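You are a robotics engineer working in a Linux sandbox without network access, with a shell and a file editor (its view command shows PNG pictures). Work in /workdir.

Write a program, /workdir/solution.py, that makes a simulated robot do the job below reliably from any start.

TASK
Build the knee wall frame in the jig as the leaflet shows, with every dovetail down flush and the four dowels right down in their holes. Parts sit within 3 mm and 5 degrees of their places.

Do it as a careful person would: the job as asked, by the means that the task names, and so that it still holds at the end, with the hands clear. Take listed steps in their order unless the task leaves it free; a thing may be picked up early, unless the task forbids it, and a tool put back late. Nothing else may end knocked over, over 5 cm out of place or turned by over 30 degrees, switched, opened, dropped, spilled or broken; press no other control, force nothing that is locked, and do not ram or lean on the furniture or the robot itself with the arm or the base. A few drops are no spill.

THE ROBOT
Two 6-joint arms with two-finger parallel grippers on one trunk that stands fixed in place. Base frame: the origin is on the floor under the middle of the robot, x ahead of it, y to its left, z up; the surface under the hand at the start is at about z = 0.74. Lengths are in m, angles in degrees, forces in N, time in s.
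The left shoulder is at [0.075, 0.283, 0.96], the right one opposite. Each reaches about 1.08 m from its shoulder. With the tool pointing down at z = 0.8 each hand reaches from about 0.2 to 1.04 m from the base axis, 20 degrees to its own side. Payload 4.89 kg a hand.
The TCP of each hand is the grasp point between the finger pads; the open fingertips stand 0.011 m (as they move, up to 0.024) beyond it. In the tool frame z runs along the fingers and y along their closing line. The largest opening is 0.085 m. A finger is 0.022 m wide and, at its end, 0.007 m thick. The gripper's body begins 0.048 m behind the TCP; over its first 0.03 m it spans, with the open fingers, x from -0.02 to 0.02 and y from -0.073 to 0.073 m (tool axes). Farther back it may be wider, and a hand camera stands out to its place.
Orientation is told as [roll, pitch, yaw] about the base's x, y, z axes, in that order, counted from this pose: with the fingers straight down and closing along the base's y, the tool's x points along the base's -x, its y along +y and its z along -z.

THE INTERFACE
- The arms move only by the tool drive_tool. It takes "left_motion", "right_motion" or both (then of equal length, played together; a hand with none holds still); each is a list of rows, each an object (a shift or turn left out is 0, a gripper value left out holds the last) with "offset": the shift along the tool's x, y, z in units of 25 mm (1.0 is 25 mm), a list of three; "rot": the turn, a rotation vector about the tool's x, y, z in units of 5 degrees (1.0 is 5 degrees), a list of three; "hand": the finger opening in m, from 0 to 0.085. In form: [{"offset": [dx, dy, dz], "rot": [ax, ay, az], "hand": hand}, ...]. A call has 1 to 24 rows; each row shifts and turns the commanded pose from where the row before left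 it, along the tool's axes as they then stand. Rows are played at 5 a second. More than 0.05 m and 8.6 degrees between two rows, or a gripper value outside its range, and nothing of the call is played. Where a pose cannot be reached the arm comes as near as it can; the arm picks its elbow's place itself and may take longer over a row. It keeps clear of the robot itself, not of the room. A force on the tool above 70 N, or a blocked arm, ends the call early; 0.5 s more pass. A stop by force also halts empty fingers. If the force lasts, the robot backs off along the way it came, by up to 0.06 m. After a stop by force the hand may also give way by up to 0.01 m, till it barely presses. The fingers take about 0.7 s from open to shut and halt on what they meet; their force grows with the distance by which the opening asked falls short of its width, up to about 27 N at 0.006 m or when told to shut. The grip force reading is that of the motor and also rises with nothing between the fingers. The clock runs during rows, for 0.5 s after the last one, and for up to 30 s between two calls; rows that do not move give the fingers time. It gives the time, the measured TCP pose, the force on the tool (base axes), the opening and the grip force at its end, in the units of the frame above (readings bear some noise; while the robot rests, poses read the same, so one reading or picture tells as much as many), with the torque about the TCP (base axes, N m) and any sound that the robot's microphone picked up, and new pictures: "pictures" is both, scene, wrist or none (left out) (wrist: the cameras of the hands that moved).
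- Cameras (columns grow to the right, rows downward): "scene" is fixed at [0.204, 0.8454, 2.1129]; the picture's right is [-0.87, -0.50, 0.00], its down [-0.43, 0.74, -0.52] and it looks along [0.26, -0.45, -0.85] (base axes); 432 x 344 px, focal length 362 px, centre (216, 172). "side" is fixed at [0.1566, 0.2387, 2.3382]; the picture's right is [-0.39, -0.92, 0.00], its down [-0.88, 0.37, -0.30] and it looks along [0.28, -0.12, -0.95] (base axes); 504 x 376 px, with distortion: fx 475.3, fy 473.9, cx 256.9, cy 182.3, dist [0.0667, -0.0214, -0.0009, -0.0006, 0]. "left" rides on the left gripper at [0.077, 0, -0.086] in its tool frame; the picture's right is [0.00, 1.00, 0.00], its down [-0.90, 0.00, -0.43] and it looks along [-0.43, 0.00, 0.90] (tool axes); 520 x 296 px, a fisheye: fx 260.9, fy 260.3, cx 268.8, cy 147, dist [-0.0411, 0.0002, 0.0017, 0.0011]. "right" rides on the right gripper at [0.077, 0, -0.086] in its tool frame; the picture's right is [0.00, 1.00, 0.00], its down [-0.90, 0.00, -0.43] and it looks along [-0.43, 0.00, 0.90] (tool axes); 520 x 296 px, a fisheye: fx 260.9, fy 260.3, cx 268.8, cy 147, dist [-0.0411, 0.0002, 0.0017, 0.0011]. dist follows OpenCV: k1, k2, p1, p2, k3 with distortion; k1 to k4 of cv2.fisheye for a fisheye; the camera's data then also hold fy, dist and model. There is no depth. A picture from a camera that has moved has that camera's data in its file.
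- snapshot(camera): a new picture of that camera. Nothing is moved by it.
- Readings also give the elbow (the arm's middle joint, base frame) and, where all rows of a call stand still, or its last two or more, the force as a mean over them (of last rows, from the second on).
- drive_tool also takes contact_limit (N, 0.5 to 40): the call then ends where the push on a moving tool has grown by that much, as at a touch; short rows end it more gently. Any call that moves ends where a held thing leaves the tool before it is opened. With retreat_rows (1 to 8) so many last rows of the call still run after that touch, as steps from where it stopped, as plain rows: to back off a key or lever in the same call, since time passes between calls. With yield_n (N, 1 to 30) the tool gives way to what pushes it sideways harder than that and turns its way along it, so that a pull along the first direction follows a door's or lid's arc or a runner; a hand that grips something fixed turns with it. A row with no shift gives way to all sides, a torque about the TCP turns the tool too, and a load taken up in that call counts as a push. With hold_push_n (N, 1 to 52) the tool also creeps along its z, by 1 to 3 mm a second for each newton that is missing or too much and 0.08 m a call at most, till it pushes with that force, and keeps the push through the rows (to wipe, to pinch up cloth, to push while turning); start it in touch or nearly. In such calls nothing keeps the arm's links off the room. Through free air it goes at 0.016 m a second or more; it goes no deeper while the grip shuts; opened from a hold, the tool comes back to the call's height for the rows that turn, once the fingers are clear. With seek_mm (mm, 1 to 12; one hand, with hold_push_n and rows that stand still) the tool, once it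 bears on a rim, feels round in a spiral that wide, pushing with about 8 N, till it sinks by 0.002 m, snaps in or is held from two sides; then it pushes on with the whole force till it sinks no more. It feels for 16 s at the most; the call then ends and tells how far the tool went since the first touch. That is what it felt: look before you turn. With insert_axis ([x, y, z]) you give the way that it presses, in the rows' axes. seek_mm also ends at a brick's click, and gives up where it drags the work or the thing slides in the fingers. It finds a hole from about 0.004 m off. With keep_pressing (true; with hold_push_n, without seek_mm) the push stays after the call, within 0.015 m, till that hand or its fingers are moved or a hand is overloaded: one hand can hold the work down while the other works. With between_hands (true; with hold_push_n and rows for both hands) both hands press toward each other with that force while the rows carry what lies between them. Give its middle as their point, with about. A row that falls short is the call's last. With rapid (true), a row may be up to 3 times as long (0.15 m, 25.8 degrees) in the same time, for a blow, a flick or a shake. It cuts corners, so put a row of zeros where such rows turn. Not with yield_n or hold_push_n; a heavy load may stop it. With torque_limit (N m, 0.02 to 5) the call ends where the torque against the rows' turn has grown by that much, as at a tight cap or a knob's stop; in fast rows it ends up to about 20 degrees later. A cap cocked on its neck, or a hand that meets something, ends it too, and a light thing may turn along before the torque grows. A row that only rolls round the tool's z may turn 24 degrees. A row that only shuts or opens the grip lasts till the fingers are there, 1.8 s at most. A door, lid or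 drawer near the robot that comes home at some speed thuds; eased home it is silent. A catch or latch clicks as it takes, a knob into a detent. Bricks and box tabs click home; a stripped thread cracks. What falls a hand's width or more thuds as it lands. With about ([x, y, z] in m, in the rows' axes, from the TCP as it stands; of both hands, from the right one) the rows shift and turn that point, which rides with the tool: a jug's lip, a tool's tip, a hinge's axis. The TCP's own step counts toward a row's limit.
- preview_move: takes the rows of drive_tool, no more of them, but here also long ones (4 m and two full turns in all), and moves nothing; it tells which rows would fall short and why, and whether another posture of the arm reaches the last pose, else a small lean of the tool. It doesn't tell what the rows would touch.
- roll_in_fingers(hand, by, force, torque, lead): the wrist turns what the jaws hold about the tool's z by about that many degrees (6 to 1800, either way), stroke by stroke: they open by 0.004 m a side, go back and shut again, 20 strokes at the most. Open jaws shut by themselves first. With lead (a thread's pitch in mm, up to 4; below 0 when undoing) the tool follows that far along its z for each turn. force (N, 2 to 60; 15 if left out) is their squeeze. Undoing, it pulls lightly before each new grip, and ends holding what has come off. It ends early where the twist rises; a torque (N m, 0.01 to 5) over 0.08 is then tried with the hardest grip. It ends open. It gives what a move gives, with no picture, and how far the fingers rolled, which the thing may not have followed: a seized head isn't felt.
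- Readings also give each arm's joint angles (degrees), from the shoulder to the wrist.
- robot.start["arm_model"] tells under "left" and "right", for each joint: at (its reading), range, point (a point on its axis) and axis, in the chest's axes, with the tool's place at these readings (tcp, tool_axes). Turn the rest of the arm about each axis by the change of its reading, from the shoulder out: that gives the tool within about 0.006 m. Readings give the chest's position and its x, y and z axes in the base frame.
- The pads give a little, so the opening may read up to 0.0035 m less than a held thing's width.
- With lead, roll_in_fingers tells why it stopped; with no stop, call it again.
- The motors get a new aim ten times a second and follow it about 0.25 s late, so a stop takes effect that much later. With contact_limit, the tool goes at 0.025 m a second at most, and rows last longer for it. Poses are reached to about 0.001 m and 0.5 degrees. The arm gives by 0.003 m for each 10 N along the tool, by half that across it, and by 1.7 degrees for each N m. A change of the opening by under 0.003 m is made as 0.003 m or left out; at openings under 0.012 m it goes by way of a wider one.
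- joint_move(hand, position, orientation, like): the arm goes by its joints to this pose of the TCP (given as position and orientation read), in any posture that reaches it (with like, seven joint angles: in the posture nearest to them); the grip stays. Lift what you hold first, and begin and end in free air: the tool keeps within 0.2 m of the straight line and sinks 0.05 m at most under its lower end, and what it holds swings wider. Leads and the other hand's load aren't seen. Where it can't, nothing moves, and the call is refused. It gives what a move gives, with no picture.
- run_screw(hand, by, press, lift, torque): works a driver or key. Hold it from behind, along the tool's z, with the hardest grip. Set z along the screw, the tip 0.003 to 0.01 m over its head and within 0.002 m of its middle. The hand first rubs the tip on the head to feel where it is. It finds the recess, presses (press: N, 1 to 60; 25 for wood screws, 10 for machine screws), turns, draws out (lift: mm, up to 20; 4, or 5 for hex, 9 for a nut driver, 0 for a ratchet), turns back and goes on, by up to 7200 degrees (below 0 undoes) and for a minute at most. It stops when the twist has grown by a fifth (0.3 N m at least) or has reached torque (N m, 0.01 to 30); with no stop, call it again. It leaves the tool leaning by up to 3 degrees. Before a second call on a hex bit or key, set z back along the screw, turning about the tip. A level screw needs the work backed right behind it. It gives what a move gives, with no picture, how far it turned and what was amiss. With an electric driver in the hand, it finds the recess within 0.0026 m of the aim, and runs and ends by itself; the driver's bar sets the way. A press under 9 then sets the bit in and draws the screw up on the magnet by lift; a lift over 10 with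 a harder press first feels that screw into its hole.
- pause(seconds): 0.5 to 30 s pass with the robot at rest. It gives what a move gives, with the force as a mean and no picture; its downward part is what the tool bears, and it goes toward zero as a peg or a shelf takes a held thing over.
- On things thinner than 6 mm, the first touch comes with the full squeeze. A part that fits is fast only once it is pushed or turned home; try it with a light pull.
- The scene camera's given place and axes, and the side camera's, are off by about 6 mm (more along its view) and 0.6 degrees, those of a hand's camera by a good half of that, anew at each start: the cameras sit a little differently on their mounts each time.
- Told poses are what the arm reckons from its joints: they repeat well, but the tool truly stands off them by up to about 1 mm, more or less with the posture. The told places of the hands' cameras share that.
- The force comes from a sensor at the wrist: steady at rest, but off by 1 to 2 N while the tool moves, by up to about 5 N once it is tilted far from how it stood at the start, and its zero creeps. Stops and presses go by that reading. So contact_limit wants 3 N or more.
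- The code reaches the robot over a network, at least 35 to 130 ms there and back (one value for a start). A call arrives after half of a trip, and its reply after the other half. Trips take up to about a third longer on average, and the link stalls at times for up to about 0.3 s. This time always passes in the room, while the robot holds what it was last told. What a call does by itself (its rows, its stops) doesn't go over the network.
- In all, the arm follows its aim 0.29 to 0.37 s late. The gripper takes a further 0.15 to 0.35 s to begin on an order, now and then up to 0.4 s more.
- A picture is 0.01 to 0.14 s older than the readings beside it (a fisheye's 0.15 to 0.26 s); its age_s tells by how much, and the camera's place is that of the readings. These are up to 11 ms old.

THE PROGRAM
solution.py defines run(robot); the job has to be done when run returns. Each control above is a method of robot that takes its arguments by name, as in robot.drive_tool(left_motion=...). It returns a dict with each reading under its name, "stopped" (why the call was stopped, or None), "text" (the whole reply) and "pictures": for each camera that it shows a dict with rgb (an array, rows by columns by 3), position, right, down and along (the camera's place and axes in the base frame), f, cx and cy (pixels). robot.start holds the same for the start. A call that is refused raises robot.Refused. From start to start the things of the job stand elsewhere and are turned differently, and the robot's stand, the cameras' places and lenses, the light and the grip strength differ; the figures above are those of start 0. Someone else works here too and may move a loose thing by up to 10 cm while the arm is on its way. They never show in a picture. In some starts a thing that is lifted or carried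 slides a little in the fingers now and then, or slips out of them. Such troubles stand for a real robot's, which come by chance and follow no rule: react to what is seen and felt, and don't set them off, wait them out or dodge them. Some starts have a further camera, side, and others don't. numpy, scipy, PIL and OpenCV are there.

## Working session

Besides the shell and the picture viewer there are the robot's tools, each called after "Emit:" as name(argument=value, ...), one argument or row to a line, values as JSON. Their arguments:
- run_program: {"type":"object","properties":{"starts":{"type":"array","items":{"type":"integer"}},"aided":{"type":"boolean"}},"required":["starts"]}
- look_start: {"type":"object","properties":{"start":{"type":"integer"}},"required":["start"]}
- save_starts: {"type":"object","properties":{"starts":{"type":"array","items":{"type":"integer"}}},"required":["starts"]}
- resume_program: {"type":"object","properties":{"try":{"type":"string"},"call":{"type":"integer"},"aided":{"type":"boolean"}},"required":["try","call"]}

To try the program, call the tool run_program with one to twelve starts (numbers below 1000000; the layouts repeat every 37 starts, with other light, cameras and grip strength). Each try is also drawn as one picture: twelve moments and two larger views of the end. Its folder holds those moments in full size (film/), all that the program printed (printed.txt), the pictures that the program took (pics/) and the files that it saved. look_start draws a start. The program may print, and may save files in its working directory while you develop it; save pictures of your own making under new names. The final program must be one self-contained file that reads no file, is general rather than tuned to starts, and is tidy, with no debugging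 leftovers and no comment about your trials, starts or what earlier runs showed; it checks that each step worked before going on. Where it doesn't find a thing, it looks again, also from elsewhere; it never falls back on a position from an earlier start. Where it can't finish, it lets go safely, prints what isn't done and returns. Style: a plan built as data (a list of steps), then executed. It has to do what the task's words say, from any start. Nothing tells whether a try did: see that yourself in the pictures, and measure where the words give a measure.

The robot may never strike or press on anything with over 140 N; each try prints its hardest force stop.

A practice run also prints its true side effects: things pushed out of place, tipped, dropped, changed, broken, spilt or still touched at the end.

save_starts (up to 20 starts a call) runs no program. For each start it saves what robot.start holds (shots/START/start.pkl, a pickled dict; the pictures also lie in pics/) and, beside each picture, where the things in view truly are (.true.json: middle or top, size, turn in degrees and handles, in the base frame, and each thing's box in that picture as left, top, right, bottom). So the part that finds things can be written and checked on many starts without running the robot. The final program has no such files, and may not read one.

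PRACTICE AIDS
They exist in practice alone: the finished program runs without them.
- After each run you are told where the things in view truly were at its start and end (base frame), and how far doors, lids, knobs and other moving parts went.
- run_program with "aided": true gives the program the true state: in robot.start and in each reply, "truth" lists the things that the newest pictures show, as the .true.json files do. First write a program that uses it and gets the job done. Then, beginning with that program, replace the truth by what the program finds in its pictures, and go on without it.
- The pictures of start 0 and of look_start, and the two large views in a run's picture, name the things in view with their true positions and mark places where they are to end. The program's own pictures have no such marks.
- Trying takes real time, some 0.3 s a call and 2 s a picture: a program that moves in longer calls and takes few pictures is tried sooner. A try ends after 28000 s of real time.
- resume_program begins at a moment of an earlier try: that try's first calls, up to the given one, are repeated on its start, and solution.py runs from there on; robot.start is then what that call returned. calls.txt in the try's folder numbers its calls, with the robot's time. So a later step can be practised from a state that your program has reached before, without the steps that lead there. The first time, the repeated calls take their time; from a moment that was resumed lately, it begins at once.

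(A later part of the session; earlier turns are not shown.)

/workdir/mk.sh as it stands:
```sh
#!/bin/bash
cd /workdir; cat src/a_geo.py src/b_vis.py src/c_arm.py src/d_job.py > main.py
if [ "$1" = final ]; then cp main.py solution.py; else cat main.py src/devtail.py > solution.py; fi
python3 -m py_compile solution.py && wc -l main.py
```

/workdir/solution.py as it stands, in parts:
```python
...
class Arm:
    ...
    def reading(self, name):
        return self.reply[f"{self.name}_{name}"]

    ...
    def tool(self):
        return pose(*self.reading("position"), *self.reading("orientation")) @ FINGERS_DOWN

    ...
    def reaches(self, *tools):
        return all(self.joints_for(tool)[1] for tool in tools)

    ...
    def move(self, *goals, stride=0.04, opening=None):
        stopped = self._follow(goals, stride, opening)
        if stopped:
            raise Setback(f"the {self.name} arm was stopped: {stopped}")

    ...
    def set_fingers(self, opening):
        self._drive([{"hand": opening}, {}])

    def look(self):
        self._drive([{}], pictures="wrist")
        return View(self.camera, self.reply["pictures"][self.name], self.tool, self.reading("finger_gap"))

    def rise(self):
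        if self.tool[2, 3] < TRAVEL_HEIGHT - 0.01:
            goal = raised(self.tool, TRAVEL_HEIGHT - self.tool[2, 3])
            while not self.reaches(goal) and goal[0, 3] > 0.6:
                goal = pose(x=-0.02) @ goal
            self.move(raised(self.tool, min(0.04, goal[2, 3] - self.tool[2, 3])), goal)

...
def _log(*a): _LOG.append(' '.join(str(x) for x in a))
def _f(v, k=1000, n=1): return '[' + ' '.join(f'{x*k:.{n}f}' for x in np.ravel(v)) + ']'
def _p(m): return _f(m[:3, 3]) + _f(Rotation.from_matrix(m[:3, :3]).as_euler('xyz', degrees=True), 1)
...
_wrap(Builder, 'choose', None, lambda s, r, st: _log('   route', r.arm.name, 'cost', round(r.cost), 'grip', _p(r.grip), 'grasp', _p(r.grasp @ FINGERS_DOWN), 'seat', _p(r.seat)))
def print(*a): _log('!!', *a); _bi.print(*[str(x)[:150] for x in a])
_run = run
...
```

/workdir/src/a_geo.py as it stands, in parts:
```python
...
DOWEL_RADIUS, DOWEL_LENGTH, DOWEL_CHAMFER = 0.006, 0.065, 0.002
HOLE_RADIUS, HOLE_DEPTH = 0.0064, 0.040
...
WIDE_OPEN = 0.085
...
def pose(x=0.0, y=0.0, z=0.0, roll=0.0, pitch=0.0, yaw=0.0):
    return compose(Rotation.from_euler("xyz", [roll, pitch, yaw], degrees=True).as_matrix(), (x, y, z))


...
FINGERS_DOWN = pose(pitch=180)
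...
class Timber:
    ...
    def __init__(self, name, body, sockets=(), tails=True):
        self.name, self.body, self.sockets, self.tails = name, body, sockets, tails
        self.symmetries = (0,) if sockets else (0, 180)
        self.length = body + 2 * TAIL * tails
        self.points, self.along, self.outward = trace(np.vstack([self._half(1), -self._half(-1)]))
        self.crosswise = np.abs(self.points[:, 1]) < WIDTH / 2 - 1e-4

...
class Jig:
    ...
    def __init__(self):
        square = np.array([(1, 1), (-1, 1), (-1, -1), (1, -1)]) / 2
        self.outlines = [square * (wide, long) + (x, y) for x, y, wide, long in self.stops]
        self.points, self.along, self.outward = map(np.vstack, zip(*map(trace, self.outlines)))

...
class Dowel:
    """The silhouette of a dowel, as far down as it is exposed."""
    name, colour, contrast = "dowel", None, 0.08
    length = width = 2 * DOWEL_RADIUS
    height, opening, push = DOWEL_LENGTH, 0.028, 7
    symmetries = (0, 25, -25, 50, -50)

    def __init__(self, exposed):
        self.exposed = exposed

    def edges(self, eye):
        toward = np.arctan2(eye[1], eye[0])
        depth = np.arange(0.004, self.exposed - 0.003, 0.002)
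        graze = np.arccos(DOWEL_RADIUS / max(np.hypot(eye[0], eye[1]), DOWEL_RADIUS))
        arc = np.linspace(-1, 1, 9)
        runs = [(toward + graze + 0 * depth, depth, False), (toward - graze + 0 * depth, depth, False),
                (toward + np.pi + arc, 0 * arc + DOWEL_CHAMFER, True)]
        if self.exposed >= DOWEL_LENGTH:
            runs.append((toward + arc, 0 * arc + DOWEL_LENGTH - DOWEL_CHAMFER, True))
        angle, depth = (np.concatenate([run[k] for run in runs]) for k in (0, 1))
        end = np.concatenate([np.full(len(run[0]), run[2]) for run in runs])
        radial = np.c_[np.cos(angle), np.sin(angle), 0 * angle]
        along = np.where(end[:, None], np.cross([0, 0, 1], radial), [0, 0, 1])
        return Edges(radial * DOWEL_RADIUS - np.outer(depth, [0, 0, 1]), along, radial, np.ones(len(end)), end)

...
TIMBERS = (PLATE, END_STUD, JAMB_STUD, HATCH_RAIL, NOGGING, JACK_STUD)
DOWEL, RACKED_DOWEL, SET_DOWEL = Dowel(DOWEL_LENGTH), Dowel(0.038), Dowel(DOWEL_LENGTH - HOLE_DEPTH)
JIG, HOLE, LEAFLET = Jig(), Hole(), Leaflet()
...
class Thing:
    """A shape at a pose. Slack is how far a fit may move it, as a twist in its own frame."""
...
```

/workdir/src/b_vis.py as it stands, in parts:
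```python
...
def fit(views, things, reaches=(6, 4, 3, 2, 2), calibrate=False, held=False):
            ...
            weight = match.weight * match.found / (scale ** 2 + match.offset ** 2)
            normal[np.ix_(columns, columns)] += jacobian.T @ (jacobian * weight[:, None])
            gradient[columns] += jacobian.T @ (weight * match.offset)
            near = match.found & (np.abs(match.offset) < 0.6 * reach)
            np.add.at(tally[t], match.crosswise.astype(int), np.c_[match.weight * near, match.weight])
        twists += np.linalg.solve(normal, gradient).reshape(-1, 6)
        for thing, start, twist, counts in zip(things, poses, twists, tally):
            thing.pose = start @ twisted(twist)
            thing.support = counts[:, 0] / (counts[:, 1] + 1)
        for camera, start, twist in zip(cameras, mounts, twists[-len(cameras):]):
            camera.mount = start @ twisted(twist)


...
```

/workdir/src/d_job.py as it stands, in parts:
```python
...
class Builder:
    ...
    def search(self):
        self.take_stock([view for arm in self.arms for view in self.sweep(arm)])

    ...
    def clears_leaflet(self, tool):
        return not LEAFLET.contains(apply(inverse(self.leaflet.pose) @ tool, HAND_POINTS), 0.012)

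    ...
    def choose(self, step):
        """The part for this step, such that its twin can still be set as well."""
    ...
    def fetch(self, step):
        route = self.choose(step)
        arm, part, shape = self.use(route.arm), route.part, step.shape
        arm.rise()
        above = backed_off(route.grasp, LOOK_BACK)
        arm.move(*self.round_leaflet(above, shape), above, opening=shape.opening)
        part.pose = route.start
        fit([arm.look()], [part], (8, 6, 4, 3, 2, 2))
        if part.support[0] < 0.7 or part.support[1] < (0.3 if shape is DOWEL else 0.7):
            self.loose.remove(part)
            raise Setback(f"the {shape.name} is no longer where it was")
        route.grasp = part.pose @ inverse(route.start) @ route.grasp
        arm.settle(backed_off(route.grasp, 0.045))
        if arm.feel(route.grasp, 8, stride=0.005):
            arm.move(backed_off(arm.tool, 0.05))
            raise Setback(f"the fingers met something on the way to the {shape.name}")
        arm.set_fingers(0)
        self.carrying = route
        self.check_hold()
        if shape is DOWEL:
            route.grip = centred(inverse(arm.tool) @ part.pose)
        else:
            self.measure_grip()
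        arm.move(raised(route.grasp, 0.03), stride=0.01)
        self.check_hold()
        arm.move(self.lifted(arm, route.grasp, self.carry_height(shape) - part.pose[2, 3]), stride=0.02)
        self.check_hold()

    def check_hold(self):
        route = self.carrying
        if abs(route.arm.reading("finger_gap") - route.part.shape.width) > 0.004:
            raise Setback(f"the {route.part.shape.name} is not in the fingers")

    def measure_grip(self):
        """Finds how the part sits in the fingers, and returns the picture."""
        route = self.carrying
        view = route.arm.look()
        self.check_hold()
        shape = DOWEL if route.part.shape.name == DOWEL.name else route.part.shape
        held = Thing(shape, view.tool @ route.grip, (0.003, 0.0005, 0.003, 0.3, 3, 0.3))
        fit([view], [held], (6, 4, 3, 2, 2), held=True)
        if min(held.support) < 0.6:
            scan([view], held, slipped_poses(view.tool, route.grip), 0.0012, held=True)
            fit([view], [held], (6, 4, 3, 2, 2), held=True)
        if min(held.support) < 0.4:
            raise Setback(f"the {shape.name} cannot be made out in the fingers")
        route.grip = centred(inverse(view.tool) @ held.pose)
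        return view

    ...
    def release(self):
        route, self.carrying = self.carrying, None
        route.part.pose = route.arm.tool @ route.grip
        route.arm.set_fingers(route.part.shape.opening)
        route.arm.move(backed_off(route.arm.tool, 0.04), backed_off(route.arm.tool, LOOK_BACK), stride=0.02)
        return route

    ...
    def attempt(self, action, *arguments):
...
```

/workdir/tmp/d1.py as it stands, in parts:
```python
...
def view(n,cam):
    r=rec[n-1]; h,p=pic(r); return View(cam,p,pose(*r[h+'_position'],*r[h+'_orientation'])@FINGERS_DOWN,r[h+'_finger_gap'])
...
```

View /workdir/tmp/m1.png

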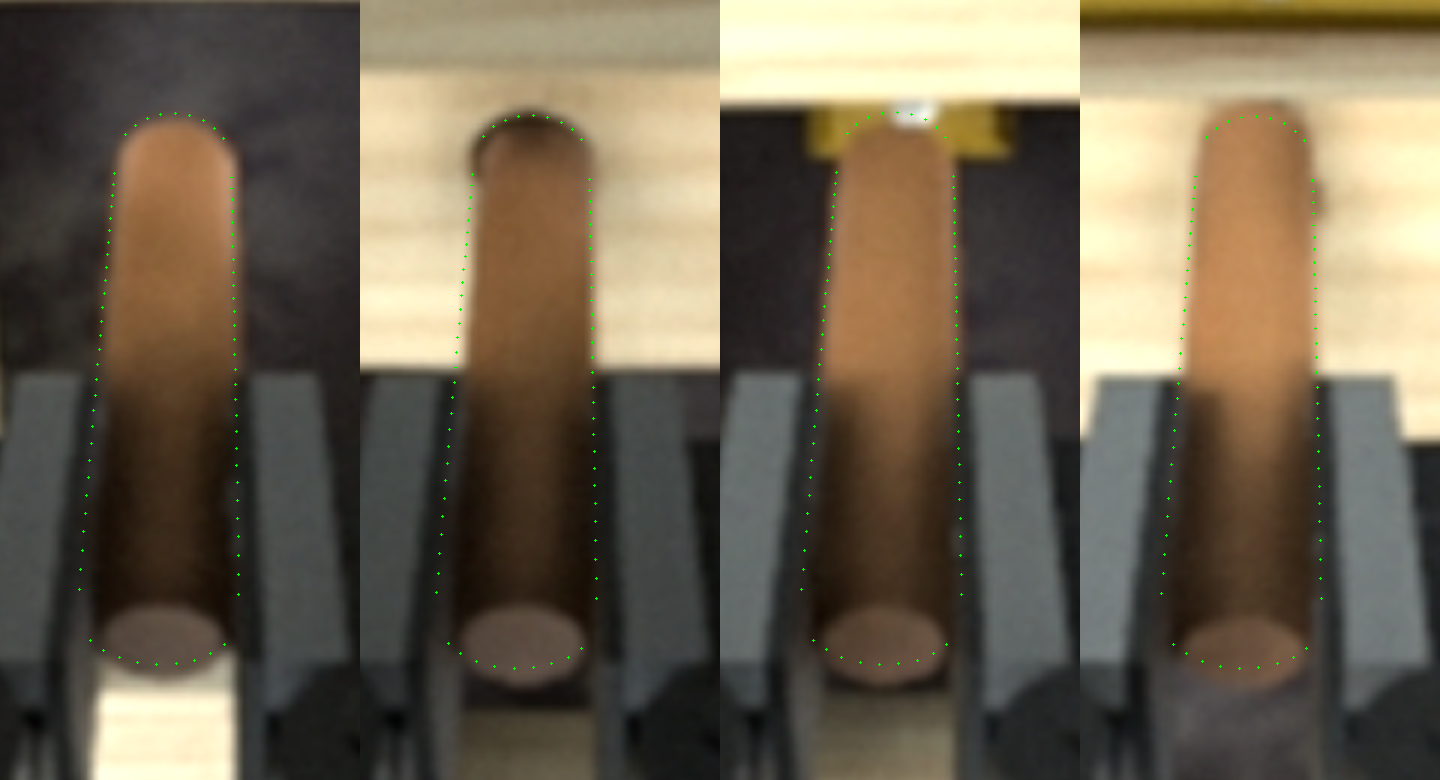

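```bash
cd /workdir && python3 - <<'E'
import re
p='src/a_geo.py'; s=open(p).read()
s=s.replace('''    """The silhouette of a dowel, as far down as it is exposed."""''','''    """The silhouette of a dowel between two depths below its top."""''')
s=s.replace('''    def __init__(self, exposed):
        self.exposed = exposed
''','''    def __init__(self, covered, exposed):
        self.covered, self.exposed = covered, exposed
''')
s=s.replace("depth = np.arange(0.004, self.exposed - 0.003, 0.002)","depth = np.arange(self.covered + 0.004, self.exposed - 0.003, 0.002)")
s=s.replace("along, radial, np.ones(len(end)), end)","along, radial, np.where(end, 1, 0.3), end)")
s=s.replace("DOWEL, RACKED_DOWEL, SET_DOWEL = Dowel(DOWEL_LENGTH), Dowel(0.038), Dowel(DOWEL_LENGTH - HOLE_DEPTH)","DOWEL, RACKED_DOWEL, SET_DOWEL = Dowel(0.03, DOWEL_LENGTH), Dowel(0, 0.038), Dowel(0, DOWEL_LENGTH - HOLE_DEPTH)")
open(p,'w').write(s)
p='src/b_vis.py'; s=open(p).read()
s=s.replace("counts[:, 0] / (counts[:, 1] + 1)","counts[:, 0] / (counts[:, 1] + 0.3)")
open(p,'w').write(s)
p='src/d_job.py'; s=open(p).read()
s=s.replace('''        held = Thing(shape, view.tool @ route.grip, (0.003, 0.0005, 0.003, 0.3, 3, 0.3))
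''','''        held = Thing(shape, view.tool @ route.grip, (0.0002 if shape is DOWEL else 0.003, 0.0005, 0.003, 0.3, 3, 0.3))
''')
s=s.replace('''        self.measure_grip()
        if not self.is_seated''','''        if shape is not DOWEL:
            self.measure_grip()
        if not self.is_seated''')
open(p,'w').write(s)
E
cat > src/stat.py <<'E'

def _circle(b, arm, site):
    _log('   SITE', _f(site))
    for yaw in (0, 50, 100, 150, -150, -100, -50):
        for pull in (0, 0.04, 0.08, 0.12, 0.2):
            goal = pose(site[0] - pull, site[1], 0.99, yaw=yaw) @ pose(-0.04) @ FINGERS_DOWN
            if arm.reaches(goal) and b.clears_leaflet(goal):
                arm.rise(); arm.move(goal, opening=WIDE_OPEN); arm.look(); break
def _recover(s):
    route = s.carrying
    if route and abs(route.arm.reading("finger_gap") - route.part.shape.width) > 0.004:
        s.carrying = None; s.loose.remove(route.part)
        site = route.arm.tool[:3, 3]
        route.arm.set_fingers(route.part.shape.opening)
        _circle(s, route.arm, site)
        near = sorted([t for t in route.arm.reply['truth'] if route.part.shape.name in t['name']], key=lambda t: np.linalg.norm(np.subtract(t['centre'], site)[:2]))
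        _log('   DROP', route.part.shape.name, 'from', _p(route.start), 'site', _f(site), [(t['centre'], t['yaw'], t['tilt']) for t in near[:2]])
    if s.jig and not s.carrying: s.search()
Builder.recover = _recover
ATTEMPTS = 3
def _build(s):
    s.attempt(s.survey)
    while s.todo:
        try: s.choose(s.todo[0]); s.attempt(s.set_part, s.todo[0])
        except Setback: pass
        if s.carrying: s.release()
        s.todo.pop(0)
Builder.build = _build
E
./mk.sh && cat src/stat.py >> solution.py && sed -i "s/_bi.print(\*\[str(x)\[:150\] for x in a\])/0/" solution.py && python3 -m py_compile solution.py
```

```text
1048 main.py
```

Emit:
run_program(
  starts=[1,2,4,5,7,8,9,10,11,12,13,14],
  aided=true,
)

```text
start 1: the program ran to its end; ended at 774 s after 350 calls; force stops 0; side effects: none; picture: runs/008_start1/film.png
truly, at the start (base frame, m): wall plate middle [0.539, 0.42, 0.772], turned 177.0 degrees; wall plate middle [0.623, -0.236, 0.772], turned 0.0 degrees; end stud middle [0.454, 0.538, 0.772], turned 1.0 degrees; end stud middle [0.48, -0.297, 0.772], turned 0.0 degrees; jamb stud middle [0.653, 0.724, 0.772], turned 1.0 degrees; jamb stud middle [0.467, -0.365, 0.772], turned -3.0 degrees; hatch rail middle [0.368, 0.686, 0.772], turned 147.0 degrees; hatch rail middle [0.776, -0.413, 0.772], turned -164.0 degrees; dovetailed nogging middle [0.714, 0.596, 0.771], turned -2.0 degrees; dovetailed nogging middle [0.757, -0.307, 0.771], turned -168.0 degrees; jack stud middle [0.644, 0.659, 0.771], turned 174.0 degrees; jack stud middle [0.562, -0.491, 0.771], turned -153.0 degrees; locating dowel middle [0.795, 0.037, 0.777], turned -90.0 degrees; locating dowel middle [0.795, -0.008, 0.777], turned -90.0 degrees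; locating dowel middle [0.795, -0.053, 0.777], turned -90.0 degrees; locating dowel middle [0.795, -0.098, 0.777], turned -90.0 degrees
truly, at the end (base frame, m): wall plate middle [0.344, 0.1, 0.784], turned -90.0 degrees; wall plate middle [0.706, 0.1, 0.784], turned 90.0 degrees; end stud middle [0.525, 0.321, 0.784], turned 0.0 degrees; end stud middle [0.526, -0.121, 0.784], turned 180.0 degrees; jamb stud middle [0.525, 0.201, 0.784], turned 0.0 degrees; jamb stud middle [0.525, -0.001, 0.784], turned -180.0 degrees; hatch rail middle [0.612, 0.1, 0.784], turned 90.0 degrees; hatch rail middle [0.437, 0.1, 0.784], turned -90.0 degrees; dovetailed nogging middle [0.525, 0.26, 0.783], turned 90.0 degrees; dovetailed nogging middle [0.525, -0.062, 0.783], turned -90.0 degrees; jack stud middle [0.659, 0.1, 0.783], turned -180.0 degrees; jack stud middle [0.39, 0.1, 0.783], turned 180.0 degrees; locating dowel middle [0.714, 0.261, 0.807], turned -90.0 degrees; locating dowel middle [0.336, 0.261, 0.807], turned -90.0 degrees; locating dowel middle [0.714, -0.061, 0.807], turned -90.0 degrees; locating dowel middle [0.336, -0.061, 0.807], turned -91.0 degrees

start 2: the program ran to its end; ended at 837 s after 379 calls; force stops 0; side effects: none; picture: runs/008_start2/film.png
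truly, at the start (base frame, m): wall plate middle [0.636, 0.307, 0.772], turned -179.0 degrees; wall plate middle [0.606, -0.323, 0.772], turned 1.0 degrees; end stud middle [0.529, 0.465, 0.772], turned 5.0 degrees; end stud middle [0.552, -0.387, 0.772], turned -3.0 degrees; jamb stud middle [0.569, 0.375, 0.772], turned 4.0 degrees; jamb stud middle [0.589, -0.463, 0.772], turned 3.0 degrees; hatch rail middle [0.552, 0.614, 0.772], turned -1.0 degrees; hatch rail middle [0.651, -0.595, 0.772], turned -178.0 degrees; dovetailed nogging middle [0.737, 0.602, 0.771], turned 135.0 degrees; dovetailed nogging middle [0.855, -0.467, 0.771], turned -14.0 degrees; jack stud middle [0.86, 0.571, 0.771], turned 73.0 degrees; jack stud middle [0.455, -0.578, 0.771], turned 124.0 degrees; locating dowel middle [0.895, -0.063, 0.777], turned -90.0 degrees; locating dowel middle [0.895, -0.108, 0.777], turned -90.0 degrees; locating dowel middle [0.895, -0.153, 0.777], turned -90.0 degrees; locating dowel middle [0.895, -0.198, 0.777], turned -90.0 degrees
truly, at the end (base frame, m): wall plate middle [0.806, 0.001, 0.784], turned 90.0 degrees; wall plate middle [0.444, 0.0, 0.784], turned -90.0 degrees; end stud middle [0.625, 0.221, 0.784], turned 0.0 degrees; end stud middle [0.625, -0.221, 0.784], turned 180.0 degrees; jamb stud middle [0.625, 0.102, 0.784], turned 0.0 degrees; jamb stud middle [0.625, -0.101, 0.784], turned -180.0 degrees; hatch rail middle [0.537, 0.0, 0.784], turned -90.0 degrees; hatch rail middle [0.713, 0.001, 0.784], turned 90.0 degrees; dovetailed nogging middle [0.625, 0.161, 0.783], turned 90.0 degrees; dovetailed nogging middle [0.625, -0.161, 0.783], turned -90.0 degrees; jack stud middle [0.759, 0.0, 0.783], turned 0.0 degrees; jack stud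 middle [0.49, 0.0, 0.783], turned 180.0 degrees; locating dowel middle [0.814, 0.162, 0.807], turned -90.0 degrees; locating dowel middle [0.436, 0.161, 0.807], turned -90.0 degrees; locating dowel middle [0.815, -0.16, 0.807], turned -98.0 degrees; locating dowel middle [0.436, -0.161, 0.807], turned -90.0 degrees

start 4: the program ran to its end; ended at 753 s after 340 calls; force stops 0; side effects: none; picture: runs/008_start4/film.png
truly, at the start (base frame, m): wall plate middle [0.613, 0.416, 0.772], turned -174.0 degrees; wall plate middle [0.59, -0.205, 0.772], turned 1.0 degrees; end stud middle [0.527, 0.581, 0.772], turned -1.0 degrees; end stud middle [0.498, -0.274, 0.772], turned 0.0 degrees; jamb stud middle [0.524, 0.501, 0.772], turned 1.0 degrees; jamb stud middle [0.519, -0.356, 0.772], turned -1.0 degrees; hatch rail middle [0.598, 0.701, 0.772], turned -3.0 degrees; hatch rail middle [0.665, -0.424, 0.772], turned -4.0 degrees; dovetailed nogging middle [0.833, 0.685, 0.771], turned -102.0 degrees; dovetailed nogging middle [0.905, -0.274, 0.771], turned 132.0 degrees; jack stud middle [0.793, 0.528, 0.771], turned 169.0 degrees; jack stud middle [0.47, -0.461, 0.771], turned -66.0 degrees; locating dowel middle [0.845, 0.037, 0.777], turned -90.0 degrees; locating dowel middle [0.845, -0.008, 0.777], turned -90.0 degrees; locating dowel middle [0.845, -0.053, 0.777], turned -90.0 degrees; locating dowel middle [0.845, -0.098, 0.777], turned -90.0 degrees
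truly, at the end (base frame, m): wall plate middle [0.394, 0.1, 0.784], turned -90.0 degrees; wall plate middle [0.756, 0.1, 0.784], turned 90.0 degrees; end stud middle [0.574, 0.321, 0.784], turned 0.0 degrees; end stud middle [0.576, -0.121, 0.784], turned 180.0 degrees; jamb stud middle [0.575, 0.201, 0.784], turned 0.0 degrees; jamb stud middle [0.575, -0.001, 0.784], turned 180.0 degrees; hatch rail middle [0.487, 0.099, 0.784], turned -90.0 degrees; hatch rail middle [0.663, 0.1, 0.784], turned 90.0 degrees; dovetailed nogging middle [0.575, 0.261, 0.783], turned 90.0 degrees; dovetailed nogging middle [0.575, -0.062, 0.783], turned 90.0 degrees; jack stud middle [0.71, 0.1, 0.783], turned 180.0 degrees; jack stud middle [0.44, 0.099, 0.783], turned 0.0 degrees; locating dowel middle [0.764, 0.261, 0.807], turned -90.0 degrees; locating dowel middle [0.386, 0.261, 0.807], turned -90.0 degrees; locating dowel middle [0.764, -0.061, 0.807], turned -90.0 degrees; locating dowel middle [0.386, -0.061, 0.807], turned -90.0 degrees

start 5: the program ran to its end; ended at 832 s after 387 calls; force stops 0; side effects: none; picture: runs/008_start5/film.png
truly, at the start (base frame, m): wall plate middle [0.718, 0.3, 0.772], turned 180.0 degrees; wall plate middle [0.753, -0.305, 0.772], turned -4.0 degrees; end stud middle [0.613, 0.453, 0.772], turned -1.0 degrees; end stud middle [0.631, -0.4, 0.772], turned 0.0 degrees; jamb stud middle [0.642, 0.373, 0.772], turned -2.0 degrees; jamb stud middle [0.593, -0.465, 0.772], turned 3.0 degrees; hatch rail middle [0.597, 0.607, 0.772], turned 47.0 degrees; hatch rail middle [0.753, -0.584, 0.772], turned 162.0 degrees; dovetailed nogging middle [0.879, 0.563, 0.771], turned 148.0 degrees; dovetailed nogging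 middle [0.874, -0.457, 0.771], turned 177.0 degrees; jack stud middle [0.917, 0.417, 0.771], turned -36.0 degrees; jack stud middle [0.559, -0.558, 0.771], turned 111.0 degrees; locating dowel middle [0.945, -0.063, 0.777], turned -90.0 degrees; locating dowel middle [0.945, -0.108, 0.777], turned -90.0 degrees; locating dowel middle [0.945, -0.153, 0.777], turned -90.0 degrees; locating dowel middle [0.945, -0.198, 0.777], turned -90.0 degrees
truly, at the end (base frame, m): wall plate middle [0.494, 0.0, 0.784], turned -90.0 degrees; wall plate middle [0.856, 0.0, 0.784], turned 90.0 degrees; end stud middle [0.674, 0.221, 0.784], turned 0.0 degrees; end stud middle [0.675, -0.221, 0.784], turned 180.0 degrees; jamb stud middle [0.675, 0.101, 0.784], turned 0.0 degrees; jamb stud middle [0.675, -0.101, 0.784], turned -180.0 degrees; hatch rail middle [0.762, 0.0, 0.784], turned 90.0 degrees; hatch rail middle [0.587, 0.0, 0.784], turned -90.0 degrees; dovetailed nogging middle [0.675, 0.161, 0.783], turned 90.0 degrees; dovetailed nogging middle [0.675, -0.161, 0.783], turned 90.0 degrees; jack stud middle [0.808, 0.0, 0.783], turned 0.0 degrees; jack stud middle [0.54, 0.0, 0.783], turned 180.0 degrees; locating dowel middle [0.855, 0.17, 0.821], turned 158.0 degrees; locating dowel middle [0.486, 0.161, 0.807], turned -90.0 degrees; locating dowel middle [0.864, -0.161, 0.807], turned -89.0 degrees; locating dowel middle [0.486, -0.161, 0.807], turned -90.0 degrees

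start 7: the program ran to its end; ended at 848 s after 388 calls; force stops 0; side effects: none; picture: runs/008_start7/film.png
truly, at the start (base frame, m): wall plate middle [0.565, 0.345, 0.772], turned -180.0 degrees; wall plate middle [0.577, -0.249, 0.772], turned 1.0 degrees; end stud middle [0.522, 0.51, 0.772], turned 0.0 degrees; end stud middle [0.551, -0.334, 0.772], turned 178.0 degrees; jamb stud middle [0.535, 0.446, 0.772], turned -1.0 degrees; jamb stud middle [0.521, -0.413, 0.772], turned 2.0 degrees; hatch rail middle [0.439, 0.622, 0.772], turned 28.0 degrees; hatch rail middle [0.577, -0.542, 0.772], turned -11.0 degrees; dovetailed nogging middle [0.612, 0.645, 0.771], turned -134.0 degrees; dovetailed nogging middle [0.849, -0.459, 0.771], turned -158.0 degrees; jack stud middle [0.848, 0.595, 0.771], turned -36.0 degrees; jack stud middle [0.413, -0.524, 0.771], turned -121.0 degrees; locating dowel middle [0.845, -0.013, 0.777], turned -90.0 degrees; locating dowel middle [0.845, -0.058, 0.777], turned -90.0 degrees; locating dowel middle [0.845, -0.103, 0.777], turned -90.0 degrees; locating dowel middle [0.845, -0.148, 0.777], turned -90.0 degrees
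truly, at the end (base frame, m): wall plate middle [0.394, 0.05, 0.784], turned -90.0 degrees; wall plate middle [0.756, 0.049, 0.784], turned 90.0 degrees; end stud middle [0.574, 0.271, 0.784], turned 0.0 degrees; end stud middle [0.575, -0.172, 0.784], turned 180.0 degrees; jamb stud middle [0.575, 0.15, 0.784], turned 0.0 degrees; jamb stud middle [0.575, -0.052, 0.784], turned 180.0 degrees; hatch rail middle [0.663, 0.05, 0.784], turned 90.0 degrees; hatch rail middle [0.487, 0.05, 0.784], turned -90.0 degrees; dovetailed nogging middle [0.575, 0.211, 0.783], turned 90.0 degrees; dovetailed nogging middle [0.575, -0.111, 0.783], turned 90.0 degrees; jack stud middle [0.656, 0.397, 0.759], turned 57.0 degrees; jack stud middle [0.709, 0.049, 0.783], turned 180.0 degrees; locating dowel middle [0.764, 0.21, 0.807], turned -90.0 degrees; locating dowel middle [0.386, 0.211, 0.807], turned -90.0 degrees; locating dowel middle [0.764, -0.112, 0.807], turned -90.0 degrees; locating dowel middle [0.386, -0.111, 0.807], turned -90.0 degrees

start 8: the program ran to its end; ended at 1219 s after 541 calls; force stops 0; side effects: none; picture: runs/008_start8/film.png
truly, at the start (base frame, m): wall plate middle [0.633, 0.36, 0.772], turned -179.0 degrees; wall plate middle [0.761, -0.26, 0.772], turned 0.0 degrees; end stud middle [0.565, 0.538, 0.772], turned 7.0 degrees; end stud middle [0.592, -0.341, 0.772], turned 2.0 degrees; jamb stud middle [0.604, 0.458, 0.772], turned 0.0 degrees; jamb stud middle [0.642, -0.41, 0.772], turned -2.0 degrees; hatch rail middle [0.481, 0.656, 0.772], turned 20.0 degrees; hatch rail middle [0.737, -0.544, 0.772], turned 155.0 degrees; dovetailed nogging middle [0.736, 0.668, 0.771], turned -30.0 degrees; dovetailed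 nogging middle [0.976, -0.354, 0.771], turned -13.0 degrees; jack stud middle [0.872, 0.509, 0.771], turned -178.0 degrees; jack stud middle [0.486, -0.517, 0.771], turned 1.0 degrees; locating dowel middle [0.895, -0.013, 0.777], turned -90.0 degrees; locating dowel middle [0.895, -0.058, 0.777], turned -90.0 degrees; locating dowel middle [0.895, -0.103, 0.777], turned -90.0 degrees; locating dowel middle [0.895, -0.148, 0.777], turned -90.0 degrees
truly, at the end (base frame, m): wall plate middle [0.444, 0.05, 0.784], turned -90.0 degrees; wall plate middle [0.806, 0.051, 0.784], turned 90.0 degrees; end stud middle [0.624, 0.272, 0.784], turned 0.0 degrees; end stud middle [0.625, -0.171, 0.784], turned -180.0 degrees; jamb stud middle [0.625, 0.152, 0.784], turned 0.0 degrees; jamb stud middle [0.625, -0.05, 0.784], turned 180.0 degrees; hatch rail middle [0.537, 0.05, 0.784], turned -90.0 degrees; hatch rail middle [0.712, 0.051, 0.784], turned 90.0 degrees; dovetailed nogging middle [0.625, -0.11, 0.783], turned 90.0 degrees; dovetailed nogging middle [0.663, -0.324, 0.759], turned -40.0 degrees; jack stud middle [0.758, 0.051, 0.783], turned -180.0 degrees; jack stud middle [0.496, -0.167, 0.834], turned 12.0 degrees; locating dowel middle [0.813, 0.212, 0.807], turned -89.0 degrees; locating dowel middle [0.436, 0.212, 0.807], turned -90.0 degrees; locating dowel middle [0.813, -0.11, 0.807], turned -90.0 degrees; locating dowel middle [0.436, -0.111, 0.807], turned -89.0 degrees

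start 9: the program ran to its end; ended at 740 s after 354 calls; force stops 0; side effects: none; picture: runs/008_start9/film.png
truly, at the start (base frame, m): wall plate middle [0.512, 0.364, 0.772], turned 178.0 degrees; wall plate middle [0.561, -0.281, 0.772], turned 1.0 degrees; end stud middle [0.514, 0.514, 0.772], turned -1.0 degrees; end stud middle [0.493, -0.354, 0.772], turned 3.0 degrees; jamb stud middle [0.487, 0.449, 0.772], turned 0.0 degrees; jamb stud middle [0.53, -0.422, 0.772], turned -1.0 degrees; hatch rail middle [0.38, 0.6, 0.772], turned 1.0 degrees; hatch rail middle [0.528, -0.51, 0.772], turned 164.0 degrees; dovetailed nogging middle [0.641, 0.615, 0.771], turned -19.0 degrees; dovetailed nogging middle [0.864, -0.366, 0.771], turned 168.0 degrees; jack stud middle [0.733, 0.479, 0.771], turned 82.0 degrees; jack stud middle [0.37, -0.523, 0.771], turned 7.0 degrees; locating dowel middle [0.795, -0.013, 0.777], turned -90.0 degrees; locating dowel middle [0.795, -0.058, 0.777], turned -90.0 degrees; locating dowel middle [0.795, -0.103, 0.777], turned -90.0 degrees; locating dowel middle [0.795, -0.148, 0.777], turned -90.0 degrees
truly, at the end (base frame, m): wall plate middle [0.343, 0.05, 0.784], turned -90.0 degrees; wall plate middle [0.706, 0.05, 0.784], turned 90.0 degrees; end stud middle [0.525, 0.271, 0.784], turned 0.0 degrees; end stud middle [0.526, -0.172, 0.784], turned 180.0 degrees; jamb stud middle [0.526, 0.151, 0.784], turned 0.0 degrees; jamb stud middle [0.525, -0.051, 0.784], turned -180.0 degrees; hatch rail middle [0.437, 0.05, 0.784], turned -90.0 degrees; hatch rail middle [0.613, 0.05, 0.784], turned 90.0 degrees; dovetailed nogging middle [0.526, 0.194, 0.835], turned 90.0 degrees; dovetailed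 nogging middle [0.525, -0.112, 0.783], turned -90.0 degrees; jack stud middle [0.66, 0.05, 0.783], turned 0.0 degrees; jack stud middle [0.39, 0.05, 0.783], turned 0.0 degrees; locating dowel middle [0.714, 0.21, 0.807], turned -90.0 degrees; locating dowel middle [0.336, 0.21, 0.807], turned -90.0 degrees; locating dowel middle [0.714, -0.112, 0.807], turned -90.0 degrees; locating dowel middle [0.336, -0.112, 0.807], turned -90.0 degrees

start 10: the program ran to its end; ended at 1339 s after 600 calls; force stops 0; side effects: none; picture: runs/008_start10/film.png
truly, at the start (base frame, m): wall plate middle [0.573, 0.255, 0.772], turned -177.0 degrees; wall plate middle [0.622, -0.346, 0.772], turned 0.0 degrees; end stud middle [0.555, 0.425, 0.772], turned 0.0 degrees; end stud middle [0.495, -0.414, 0.772], turned 5.0 degrees; jamb stud middle [0.608, 0.361, 0.772], turned 1.0 degrees; jamb stud middle [0.532, -0.51, 0.772], turned 0.0 degrees; hatch rail middle [0.446, 0.544, 0.772], turned 39.0 degrees; hatch rail middle [0.681, -0.628, 0.772], turned 23.0 degrees; dovetailed nogging middle [0.694, 0.545, 0.771], turned 34.0 degrees; dovetailed nogging middle [0.796, -0.47, 0.771], turned 178.0 degrees; jack stud middle [0.83, 0.459, 0.771], turned 36.0 degrees; jack stud middle [0.527, -0.641, 0.771], turned -62.0 degrees; locating dowel middle [0.845, -0.113, 0.777], turned -90.0 degrees; locating dowel middle [0.845, -0.158, 0.777], turned -90.0 degrees; locating dowel middle [0.845, -0.203, 0.777], turned -90.0 degrees; locating dowel middle [0.845, -0.248, 0.777], turned -90.0 degrees
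truly, at the end (base frame, m): wall plate middle [0.394, -0.05, 0.784], turned -90.0 degrees; wall plate middle [0.62, -0.349, 0.772], turned 1.0 degrees; end stud middle [0.575, 0.172, 0.784], turned 0.0 degrees; end stud middle [0.575, -0.271, 0.784], turned 180.0 degrees; jamb stud middle [0.575, 0.051, 0.784], turned 0.0 degrees; jamb stud middle [0.575, -0.151, 0.784], turned 180.0 degrees; hatch rail middle [0.487, -0.05, 0.784], turned -90.0 degrees; hatch rail middle [0.663, -0.05, 0.784], turned 90.0 degrees; dovetailed nogging middle [0.575, 0.111, 0.783], turned -90.0 degrees; dovetailed nogging middle [0.575, -0.211, 0.783], turned 90.0 degrees; jack stud middle [0.709, -0.05, 0.783], turned 0.0 degrees; jack stud middle [0.44, -0.05, 0.783], turned 0.0 degrees; locating dowel middle [0.763, 0.112, 0.784], turned -89.0 degrees; locating dowel middle [0.386, 0.111, 0.807], turned -90.0 degrees; locating dowel middle [0.386, -0.211, 0.807], turned -90.0 degrees

start 11: the program ran to its end; ended at 816 s after 391 calls; force stops 0; side effects: none; picture: runs/008_start11/film.png
truly, at the start (base frame, m): wall plate middle [0.57, 0.318, 0.772], turned 179.0 degrees; wall plate middle [0.512, -0.308, 0.772], turned -2.0 degrees; end stud middle [0.48, 0.47, 0.772], turned 0.0 degrees; end stud middle [0.449, -0.376, 0.772], turned -2.0 degrees; jamb stud middle [0.515, 0.409, 0.772], turned -2.0 degrees; jamb stud middle [0.518, -0.473, 0.772], turned 0.0 degrees; hatch rail middle [0.376, 0.584, 0.772], turned 36.0 degrees; hatch rail middle [0.633, -0.58, 0.772], turned 23.0 degrees; dovetailed nogging middle [0.583, 0.564, 0.771], turned 176.0 degrees; dovetailed nogging middle [0.735, -0.41, 0.771], turned -8.0 degrees; jack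 stud middle [0.751, 0.465, 0.771], turned -113.0 degrees; jack stud middle [0.387, -0.565, 0.771], turned 144.0 degrees; locating dowel middle [0.795, -0.063, 0.777], turned -90.0 degrees; locating dowel middle [0.795, -0.108, 0.777], turned -90.0 degrees; locating dowel middle [0.795, -0.153, 0.777], turned -90.0 degrees; locating dowel middle [0.795, -0.198, 0.777], turned -90.0 degrees
truly, at the end (base frame, m): wall plate middle [0.706, 0.0, 0.784], turned 90.0 degrees; wall plate middle [0.344, 0.001, 0.784], turned -90.0 degrees; end stud middle [0.524, 0.221, 0.784], turned 0.0 degrees; end stud middle [0.525, -0.221, 0.784], turned -180.0 degrees; jamb stud middle [0.525, 0.101, 0.784], turned 0.0 degrees; jamb stud middle [0.525, -0.101, 0.784], turned 180.0 degrees; hatch rail middle [0.437, 0.001, 0.784], turned -90.0 degrees; hatch rail middle [0.613, 0.0, 0.784], turned 90.0 degrees; dovetailed nogging middle [0.525, -0.161, 0.783], turned 90.0 degrees; dovetailed nogging middle [0.728, -0.344, 0.759], turned -39.0 degrees; jack stud middle [0.659, 0.001, 0.783], turned 180.0 degrees; jack stud middle [0.39, 0.001, 0.783], turned -180.0 degrees; locating dowel middle [0.713, 0.161, 0.807], turned -90.0 degrees; locating dowel middle [0.418, 0.17, 0.758], turned 87.0 degrees; locating dowel middle [0.714, -0.161, 0.807], turned -90.0 degrees; locating dowel middle [0.336, -0.16, 0.807], turned -80.0 degrees

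start 12: the program ran to its end; ended at 827 s after 376 calls; force stops 0; side effects: none; picture: runs/008_start12/film.png
truly, at the start (base frame, m): wall plate middle [0.587, 0.367, 0.772], turned 174.0 degrees; wall plate middle [0.598, -0.28, 0.772], turned -3.0 degrees; end stud middle [0.541, 0.513, 0.772], turned 0.0 degrees; end stud middle [0.535, -0.354, 0.772], turned 0.0 degrees; jamb stud middle [0.575, 0.455, 0.772], turned 1.0 degrees; jamb stud middle [0.545, -0.42, 0.772], turned -178.0 degrees; hatch rail middle [0.421, 0.628, 0.772], turned 140.0 degrees; hatch rail middle [0.642, -0.556, 0.772], turned -22.0 degrees; dovetailed nogging middle [0.832, 0.561, 0.771], turned 113.0 degrees; dovetailed nogging middle [0.825, -0.386, 0.771], turned 158.0 degrees; jack stud middle [0.717, 0.63, 0.771], turned -73.0 degrees; jack stud middle [0.492, -0.546, 0.771], turned 78.0 degrees; locating dowel middle [0.845, -0.013, 0.777], turned -90.0 degrees; locating dowel middle [0.845, -0.058, 0.777], turned -90.0 degrees; locating dowel middle [0.845, -0.103, 0.777], turned -90.0 degrees; locating dowel middle [0.845, -0.148, 0.777], turned -90.0 degrees
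truly, at the end (base frame, m): wall plate middle [0.756, 0.05, 0.784], turned 90.0 degrees; wall plate middle [0.394, 0.051, 0.784], turned -90.0 degrees; end stud middle [0.575, 0.272, 0.784], turned 0.0 degrees; end stud middle [0.575, -0.171, 0.784], turned 180.0 degrees; jamb stud middle [0.575, 0.151, 0.784], turned 0.0 degrees; jamb stud middle [0.575, -0.051, 0.784], turned 180.0 degrees; hatch rail middle [0.662, 0.05, 0.784], turned 90.0 degrees; hatch rail middle [0.487, 0.051, 0.784], turned -90.0 degrees; dovetailed nogging middle [0.575, 0.212, 0.783], turned -90.0 degrees; dovetailed nogging middle [0.575, -0.111, 0.783], turned -90.0 degrees; jack stud middle [0.709, 0.05, 0.783], turned 0.0 degrees; jack stud middle [0.44, 0.051, 0.783], turned 0.0 degrees; locating dowel middle [0.764, 0.211, 0.807], turned -89.0 degrees; locating dowel middle [0.386, 0.212, 0.807], turned -90.0 degrees; locating dowel middle [0.764, -0.111, 0.807], turned -90.0 degrees; locating dowel middle [0.386, -0.11, 0.807], turned -90.0 degrees

start 13: the program ran to its end; ended at 879 s after 393 calls; force stops 0; side effects: none; picture: runs/008_start13/film.png
truly, at the start (base frame, m): wall plate middle [0.65, 0.323, 0.772], turned -179.0 degrees; wall plate middle [0.685, -0.335, 0.772], turned 2.0 degrees; end stud middle [0.668, 0.475, 0.772], turned -172.0 degrees; end stud middle [0.58, -0.397, 0.772], turned 0.0 degrees; jamb stud middle [0.58, 0.397, 0.772], turned 0.0 degrees; jamb stud middle [0.615, -0.624, 0.772], turned 5.0 degrees; hatch rail middle [0.516, 0.624, 0.772], turned -180.0 degrees; hatch rail middle [0.743, -0.525, 0.772], turned 12.0 degrees; dovetailed nogging middle [0.685, 0.574, 0.771], turned -8.0 degrees; dovetailed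 nogging middle [0.905, -0.449, 0.771], turned 4.0 degrees; jack stud middle [0.932, 0.569, 0.771], turned 49.0 degrees; jack stud middle [0.522, -0.508, 0.771], turned -155.0 degrees; locating dowel middle [0.895, -0.063, 0.777], turned -90.0 degrees; locating dowel middle [0.895, -0.108, 0.777], turned -90.0 degrees; locating dowel middle [0.895, -0.153, 0.777], turned -90.0 degrees; locating dowel middle [0.895, -0.198, 0.777], turned -90.0 degrees
truly, at the end (base frame, m): wall plate middle [0.444, 0.0, 0.784], turned -90.0 degrees; wall plate middle [0.806, -0.001, 0.784], turned 90.0 degrees; end stud middle [0.625, -0.222, 0.784], turned 180.0 degrees; end stud middle [0.625, 0.221, 0.784], turned 0.0 degrees; jamb stud middle [0.624, 0.101, 0.784], turned 0.0 degrees; jamb stud middle [0.624, -0.101, 0.784], turned 180.0 degrees; hatch rail middle [0.537, 0.0, 0.784], turned -90.0 degrees; hatch rail middle [0.712, -0.001, 0.784], turned 90.0 degrees; dovetailed nogging middle [0.625, 0.16, 0.783], turned 90.0 degrees; dovetailed nogging middle [0.625, -0.162, 0.783], turned 90.0 degrees; jack stud middle [0.759, -0.001, 0.783], turned 0.0 degrees; jack stud middle [0.49, 0.0, 0.783], turned 180.0 degrees; locating dowel middle [0.814, 0.16, 0.807], turned -90.0 degrees; locating dowel middle [0.436, 0.161, 0.807], turned -91.0 degrees; locating dowel middle [0.814, -0.162, 0.807], turned -90.0 degrees; locating dowel middle [0.436, -0.161, 0.807], turned -91.0 degrees

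start 14: the program ran to its end; ended at 773 s after 358 calls; force stops 0; side effects: none; picture: runs/008_start14/film.png
truly, at the start (base frame, m): wall plate middle [0.656, 0.407, 0.772], turned -2.0 degrees; wall plate middle [0.631, -0.192, 0.772], turned -1.0 degrees; end stud middle [0.592, 0.575, 0.772], turned 1.0 degrees; end stud middle [0.573, -0.273, 0.772], turned -6.0 degrees; jamb stud middle [0.625, 0.492, 0.772], turned -3.0 degrees; jamb stud middle [0.688, -0.362, 0.772], turned 3.0 degrees; hatch rail middle [0.5, 0.643, 0.772], turned 0.0 degrees; hatch rail middle [0.783, -0.467, 0.772], turned 155.0 degrees; dovetailed nogging middle [0.588, 0.715, 0.771], turned -15.0 degrees; dovetailed nogging middle [1.028, -0.164, 0.771], turned 131.0 degrees; jack stud middle [0.768, 0.673, 0.771], turned -109.0 degrees; jack stud middle [0.5, -0.499, 0.771], turned 138.0 degrees; locating dowel middle [0.895, 0.037, 0.777], turned -90.0 degrees; locating dowel middle [0.895, -0.008, 0.777], turned -90.0 degrees; locating dowel middle [0.895, -0.053, 0.777], turned -90.0 degrees; locating dowel middle [0.895, -0.098, 0.777], turned -90.0 degrees
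truly, at the end (base frame, m): wall plate middle [0.806, 0.1, 0.784], turned 90.0 degrees; wall plate middle [0.444, 0.1, 0.784], turned -90.0 degrees; end stud middle [0.624, 0.321, 0.784], turned 0.0 degrees; end stud middle [0.625, -0.121, 0.784], turned -180.0 degrees; jamb stud middle [0.625, 0.201, 0.784], turned 0.0 degrees; jamb stud middle [0.625, -0.001, 0.784], turned -180.0 degrees; hatch rail middle [0.537, 0.099, 0.784], turned -90.0 degrees; hatch rail middle [0.712, 0.1, 0.784], turned 90.0 degrees; dovetailed nogging middle [0.625, 0.261, 0.783], turned -90.0 degrees; dovetailed nogging middle [0.741, -0.299, 0.771], turned -96.0 degrees; jack stud middle [0.758, 0.1, 0.783], turned 180.0 degrees; jack stud middle [0.49, 0.099, 0.783], turned -180.0 degrees; locating dowel middle [0.814, 0.261, 0.807], turned -90.0 degrees; locating dowel middle [0.436, 0.261, 0.807], turned -90.0 degrees; locating dowel middle [0.814, -0.061, 0.807], turned -90.0 degrees; locating dowel middle [0.436, -0.061, 0.807], turned -90.0 degrees
```

```bash
cd /workdir && for s in 1 2 4 5 7 8 9 10 11 12 13 14; do echo "--- $s"; grep -E "!!|DROP|Traceback|Error" runs/008_start$s/log.txt | cut -c1-230 | sed 's/; the commanded.*//'; awk '/==/{h=$0} /fit held/{match($0,/moved \[[^]]*\]/); split(substr($0,RSTART+7,RLENGTH-8),a," "); if (a[1]^2>9||a[3]^2>9||a[5]^2>9) print substr($0,1,170)}' runs/008_start$s/log.txt | head -12; done
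```

```text
--- 1
!! Setback: the dowel did not go right down.
!! Setback: the dowel did not go right down.
!! The frame is built and dowelled.
--- 2
!! Setback: the dowel did not go right down.
!! Setback: the dowel did not go right down.
!! Setback: the dowel did not go right down.
!! Setback: the dowel is no longer where it was.
!! The frame is built and dowelled.
   fit held jack stud moved [3.66 1.27 -3.13 0.12 -2.58 -0.03] sup [0.79 0.48] [759.1 1.4 814.9][0.1 -0.8 -0.0] tool [-0.4 1.3 -11.5][-179.9 0.7 -180.0]
--- 4
!! The frame is built and dowelled.
--- 5
!! Setback: the dowel cannot be made out in the fingers.
!! Setback: the dowel did not go right down.
!! Setback: the dowel did not go right down.
!! Setback: the dowel is no longer where it was.
!! The frame is built and dowelled.
   fit held dowel moved [0.02 0.44 -0.73 0.02 -4.28 -0.00] sup [0.00 0.66] [863.7 161.6 905.0][0.0 -0.5 49.7] tool [18.2 -0.4 32.3][-180.0 -29.3 0.0]
   fit held dowel moved [-0.03 -0.10 -1.89 -0.13 -3.49 0.00] sup [0.97 0.55] [864.2 163.0 905.2][-0.2 0.8 50.2] tool [20.5 0.1 33.2][179.9 -30.1 -0.0]
   fit held dowel moved [-0.03 0.55 0.01 0.12 5.19 -0.00] sup [0.38 0.22] [846.6 142.3 920.7][0.1 5.1 49.7] tool [20.5 -0.6 33.2][-179.9 -35.3 -0.0]
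--- 7
!! Setback: the left arm was stopped: stopped in row 16 (left hand): the held thing left the tool
   DROP jack stud from [847.7 594.1 803.0][-0.0 0.0 144.5] site [730.6 229.2 887.9] [([0.656, 0.397, 0.759], 57.0, 90), ([0.413, -0.524, 0.771], -121.0, 0)]
!! Setback: the dowel did not go right down.
!! The frame is built and dowelled.
--- 8
!! Setback: the right arm was stopped: stopped in row 17 (right hand): the held thing left the tool
   DROP nogging from [976.2 -354.2 803.0][0.0 0.0 166.7] site [670.0 -165.0 888.0] [([0.663, -0.324, 0.759], -40.0, 90), ([0.736, 0.668, 0.771], -30.0, 0)]
!! Setback: the fingers met something on the way to the nogging.
!! Setback: the right arm was stopped: stopped in row 6 (right hand): the held thing left the tool
   DROP hatch rail from [737.6 -544.6 803.0][0.0 -0.0 -25.2] site [732.1 -395.2 887.2] [([0.736, -0.462, 0.772], 146.0, 0), ([0.481, 0.656, 0.772], 20.0, 0)]
!! Setback: the jack stud cannot be made out in the fingers.
!! Setback: the right arm was stopped: stopped in row 15 (right hand): the held thing left the tool
   DROP jack stud from [485.9 -517.1 803.0][-0.0 -0.0 1.1] site [490.2 -117.0 861.6] [([0.496, -0.167, 0.834], 12.0, 90), ([0.758, 0.051, 0.783], -180.0, 0)]
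!! Setback: no jack stud is in sight and in reach.
!! The frame is built and dowelled.
--- 9
!! Setback: the nogging cannot be made out in the fingers.
!! Setback: the nogging cannot be made out in the fingers.
!! Setback: the nogging did not go right down.
!! The frame is built and dowelled.
   fit held nogging moved [-0.07 -0.19 -4.16 0.05 0.80 -0.35] sup [0.69 0.44] [525.1 210.6 895.1][0.1 0.8 -90.2] tool [-1.1 0.2 -6.8][-180.0 -0.8 0.4]
   fit held jack stud moved [1.59 -0.64 -3.00 0.01 -4.20 0.11] sup [0.44 0.15] [659.7 49.0 896.4][-0.2 -4.4 0.0] tool [-2.5 -0.6 -8.2][-180.0 4.7 179.9]
--- 10
!! Setback: the right arm was stopped: stopped in row 5 (right hand): the held thing left the tool
   DROP wall plate from [622.0 -345.5 803.0][-0.0 -0.0 -0.2] site [622.9 -345.4 888.5] [([0.619, -0.349, 0.772], 1.0, 0), ([0.573, 0.255, 0.772], -177.0, 0)]
!! Setback: the fingers met something on the way to the wall plate.
!! Setback: the right arm was stopped: stopped in row 5 (right hand): the held thing left the tool
   DROP wall plate from [619.0 -349.0 803.0][-0.0 -0.0 1.4] site [619.1 -348.3 889.6] [([0.62, -0.349, 0.772], 1.0, 0), ([0.573, 0.255, 0.772], -177.0, 0)]
!! Setback: the nogging is not in the fingers.
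   DROP nogging from [796.3 -469.8 803.0][-0.0 -0.0 -1.7] site [796.3 -469.5 790.6] [([0.713, -0.474, 0.771], 179.0, 0), ([0.694, 0.545, 0.771], 34.0, 0)]
!! Setback: the dowel did not go right down.
!! Setback: the dowel did not go right down.
!! Setback: the dowel did not go right down.
!! Setback: the dowel is no longer where it was.
!! Setback: the dowel did not go right down.
!! Setback: the dowel did not go right down.
!! Setback: the dowel is no longer where it was.
!! The frame is built and dowelled.
   fit held jamb stud moved [-0.16 0.18 -5.60 0.15 0.09 -0.04] sup [0.98 0.96] [574.6 -150.5 893.6][0.1 0.2 -179.8] tool [0.3 0.2 -6.7][-179.9 -0.3 -180.0]
   fit held hatch rail moved [0.63 -0.71 -5.07 0.11 0.10 -0.03] sup [0.95 0.82] [488.6 -48.9 893.7][0.1 -0.2 90.0] tool [-0.4 0.7 -5.7][-179.9 0.2 0.0]
--- 11
!! Setback: the right arm was stopped: stopped in row 4 (right hand): the held thing left the tool
   DROP nogging from [734.8 -409.6 803.0][0.0 0.0 172.0] site [735.3 -409.1 884.8] [([0.728, -0.344, 0.759], -39.0, 90), ([0.583, 0.564, 0.771], 176.0, 0)]
!! Setback: the dowel did not go right down.
!! Setback: the dowel did not go right down.
!! Setback: the dowel did not go right down.
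!! Setback: the dowel did not go right down.
!! The frame is built and dowelled.
   fit held hatch rail moved [0.35 -0.35 -6.70 0.17 -0.12 -0.08] sup [0.95 0.88] [437.4 1.9 890.7][-0.0 -0.4 89.9] tool [0.5 0.4 -5.4][-179.8 0.1 0.1]
--- 12
!! Setback: the hatch rail is no longer where it was.
!! The frame is built and dowelled.
--- 13
!! Setback: the jack stud is not in the fingers.
   DROP jack stud from [521.3 -508.2 803.0][-0.0 0.0 25.2] site [521.7 -507.7 790.8] [([0.557, -0.415, 0.771], -155.0, 0), ([0.758, -0.001, 0.784], 0.0, 0)]
!! The frame is built and dowelled.
--- 14
!! Setback: the right arm does not get to its goal.
!! Setback: the right arm does not get to its goal.
!! Setback: the right arm does not get to its goal.
!! Setback: the dowel did not go right down.
!! The frame is built and dowelled.
```

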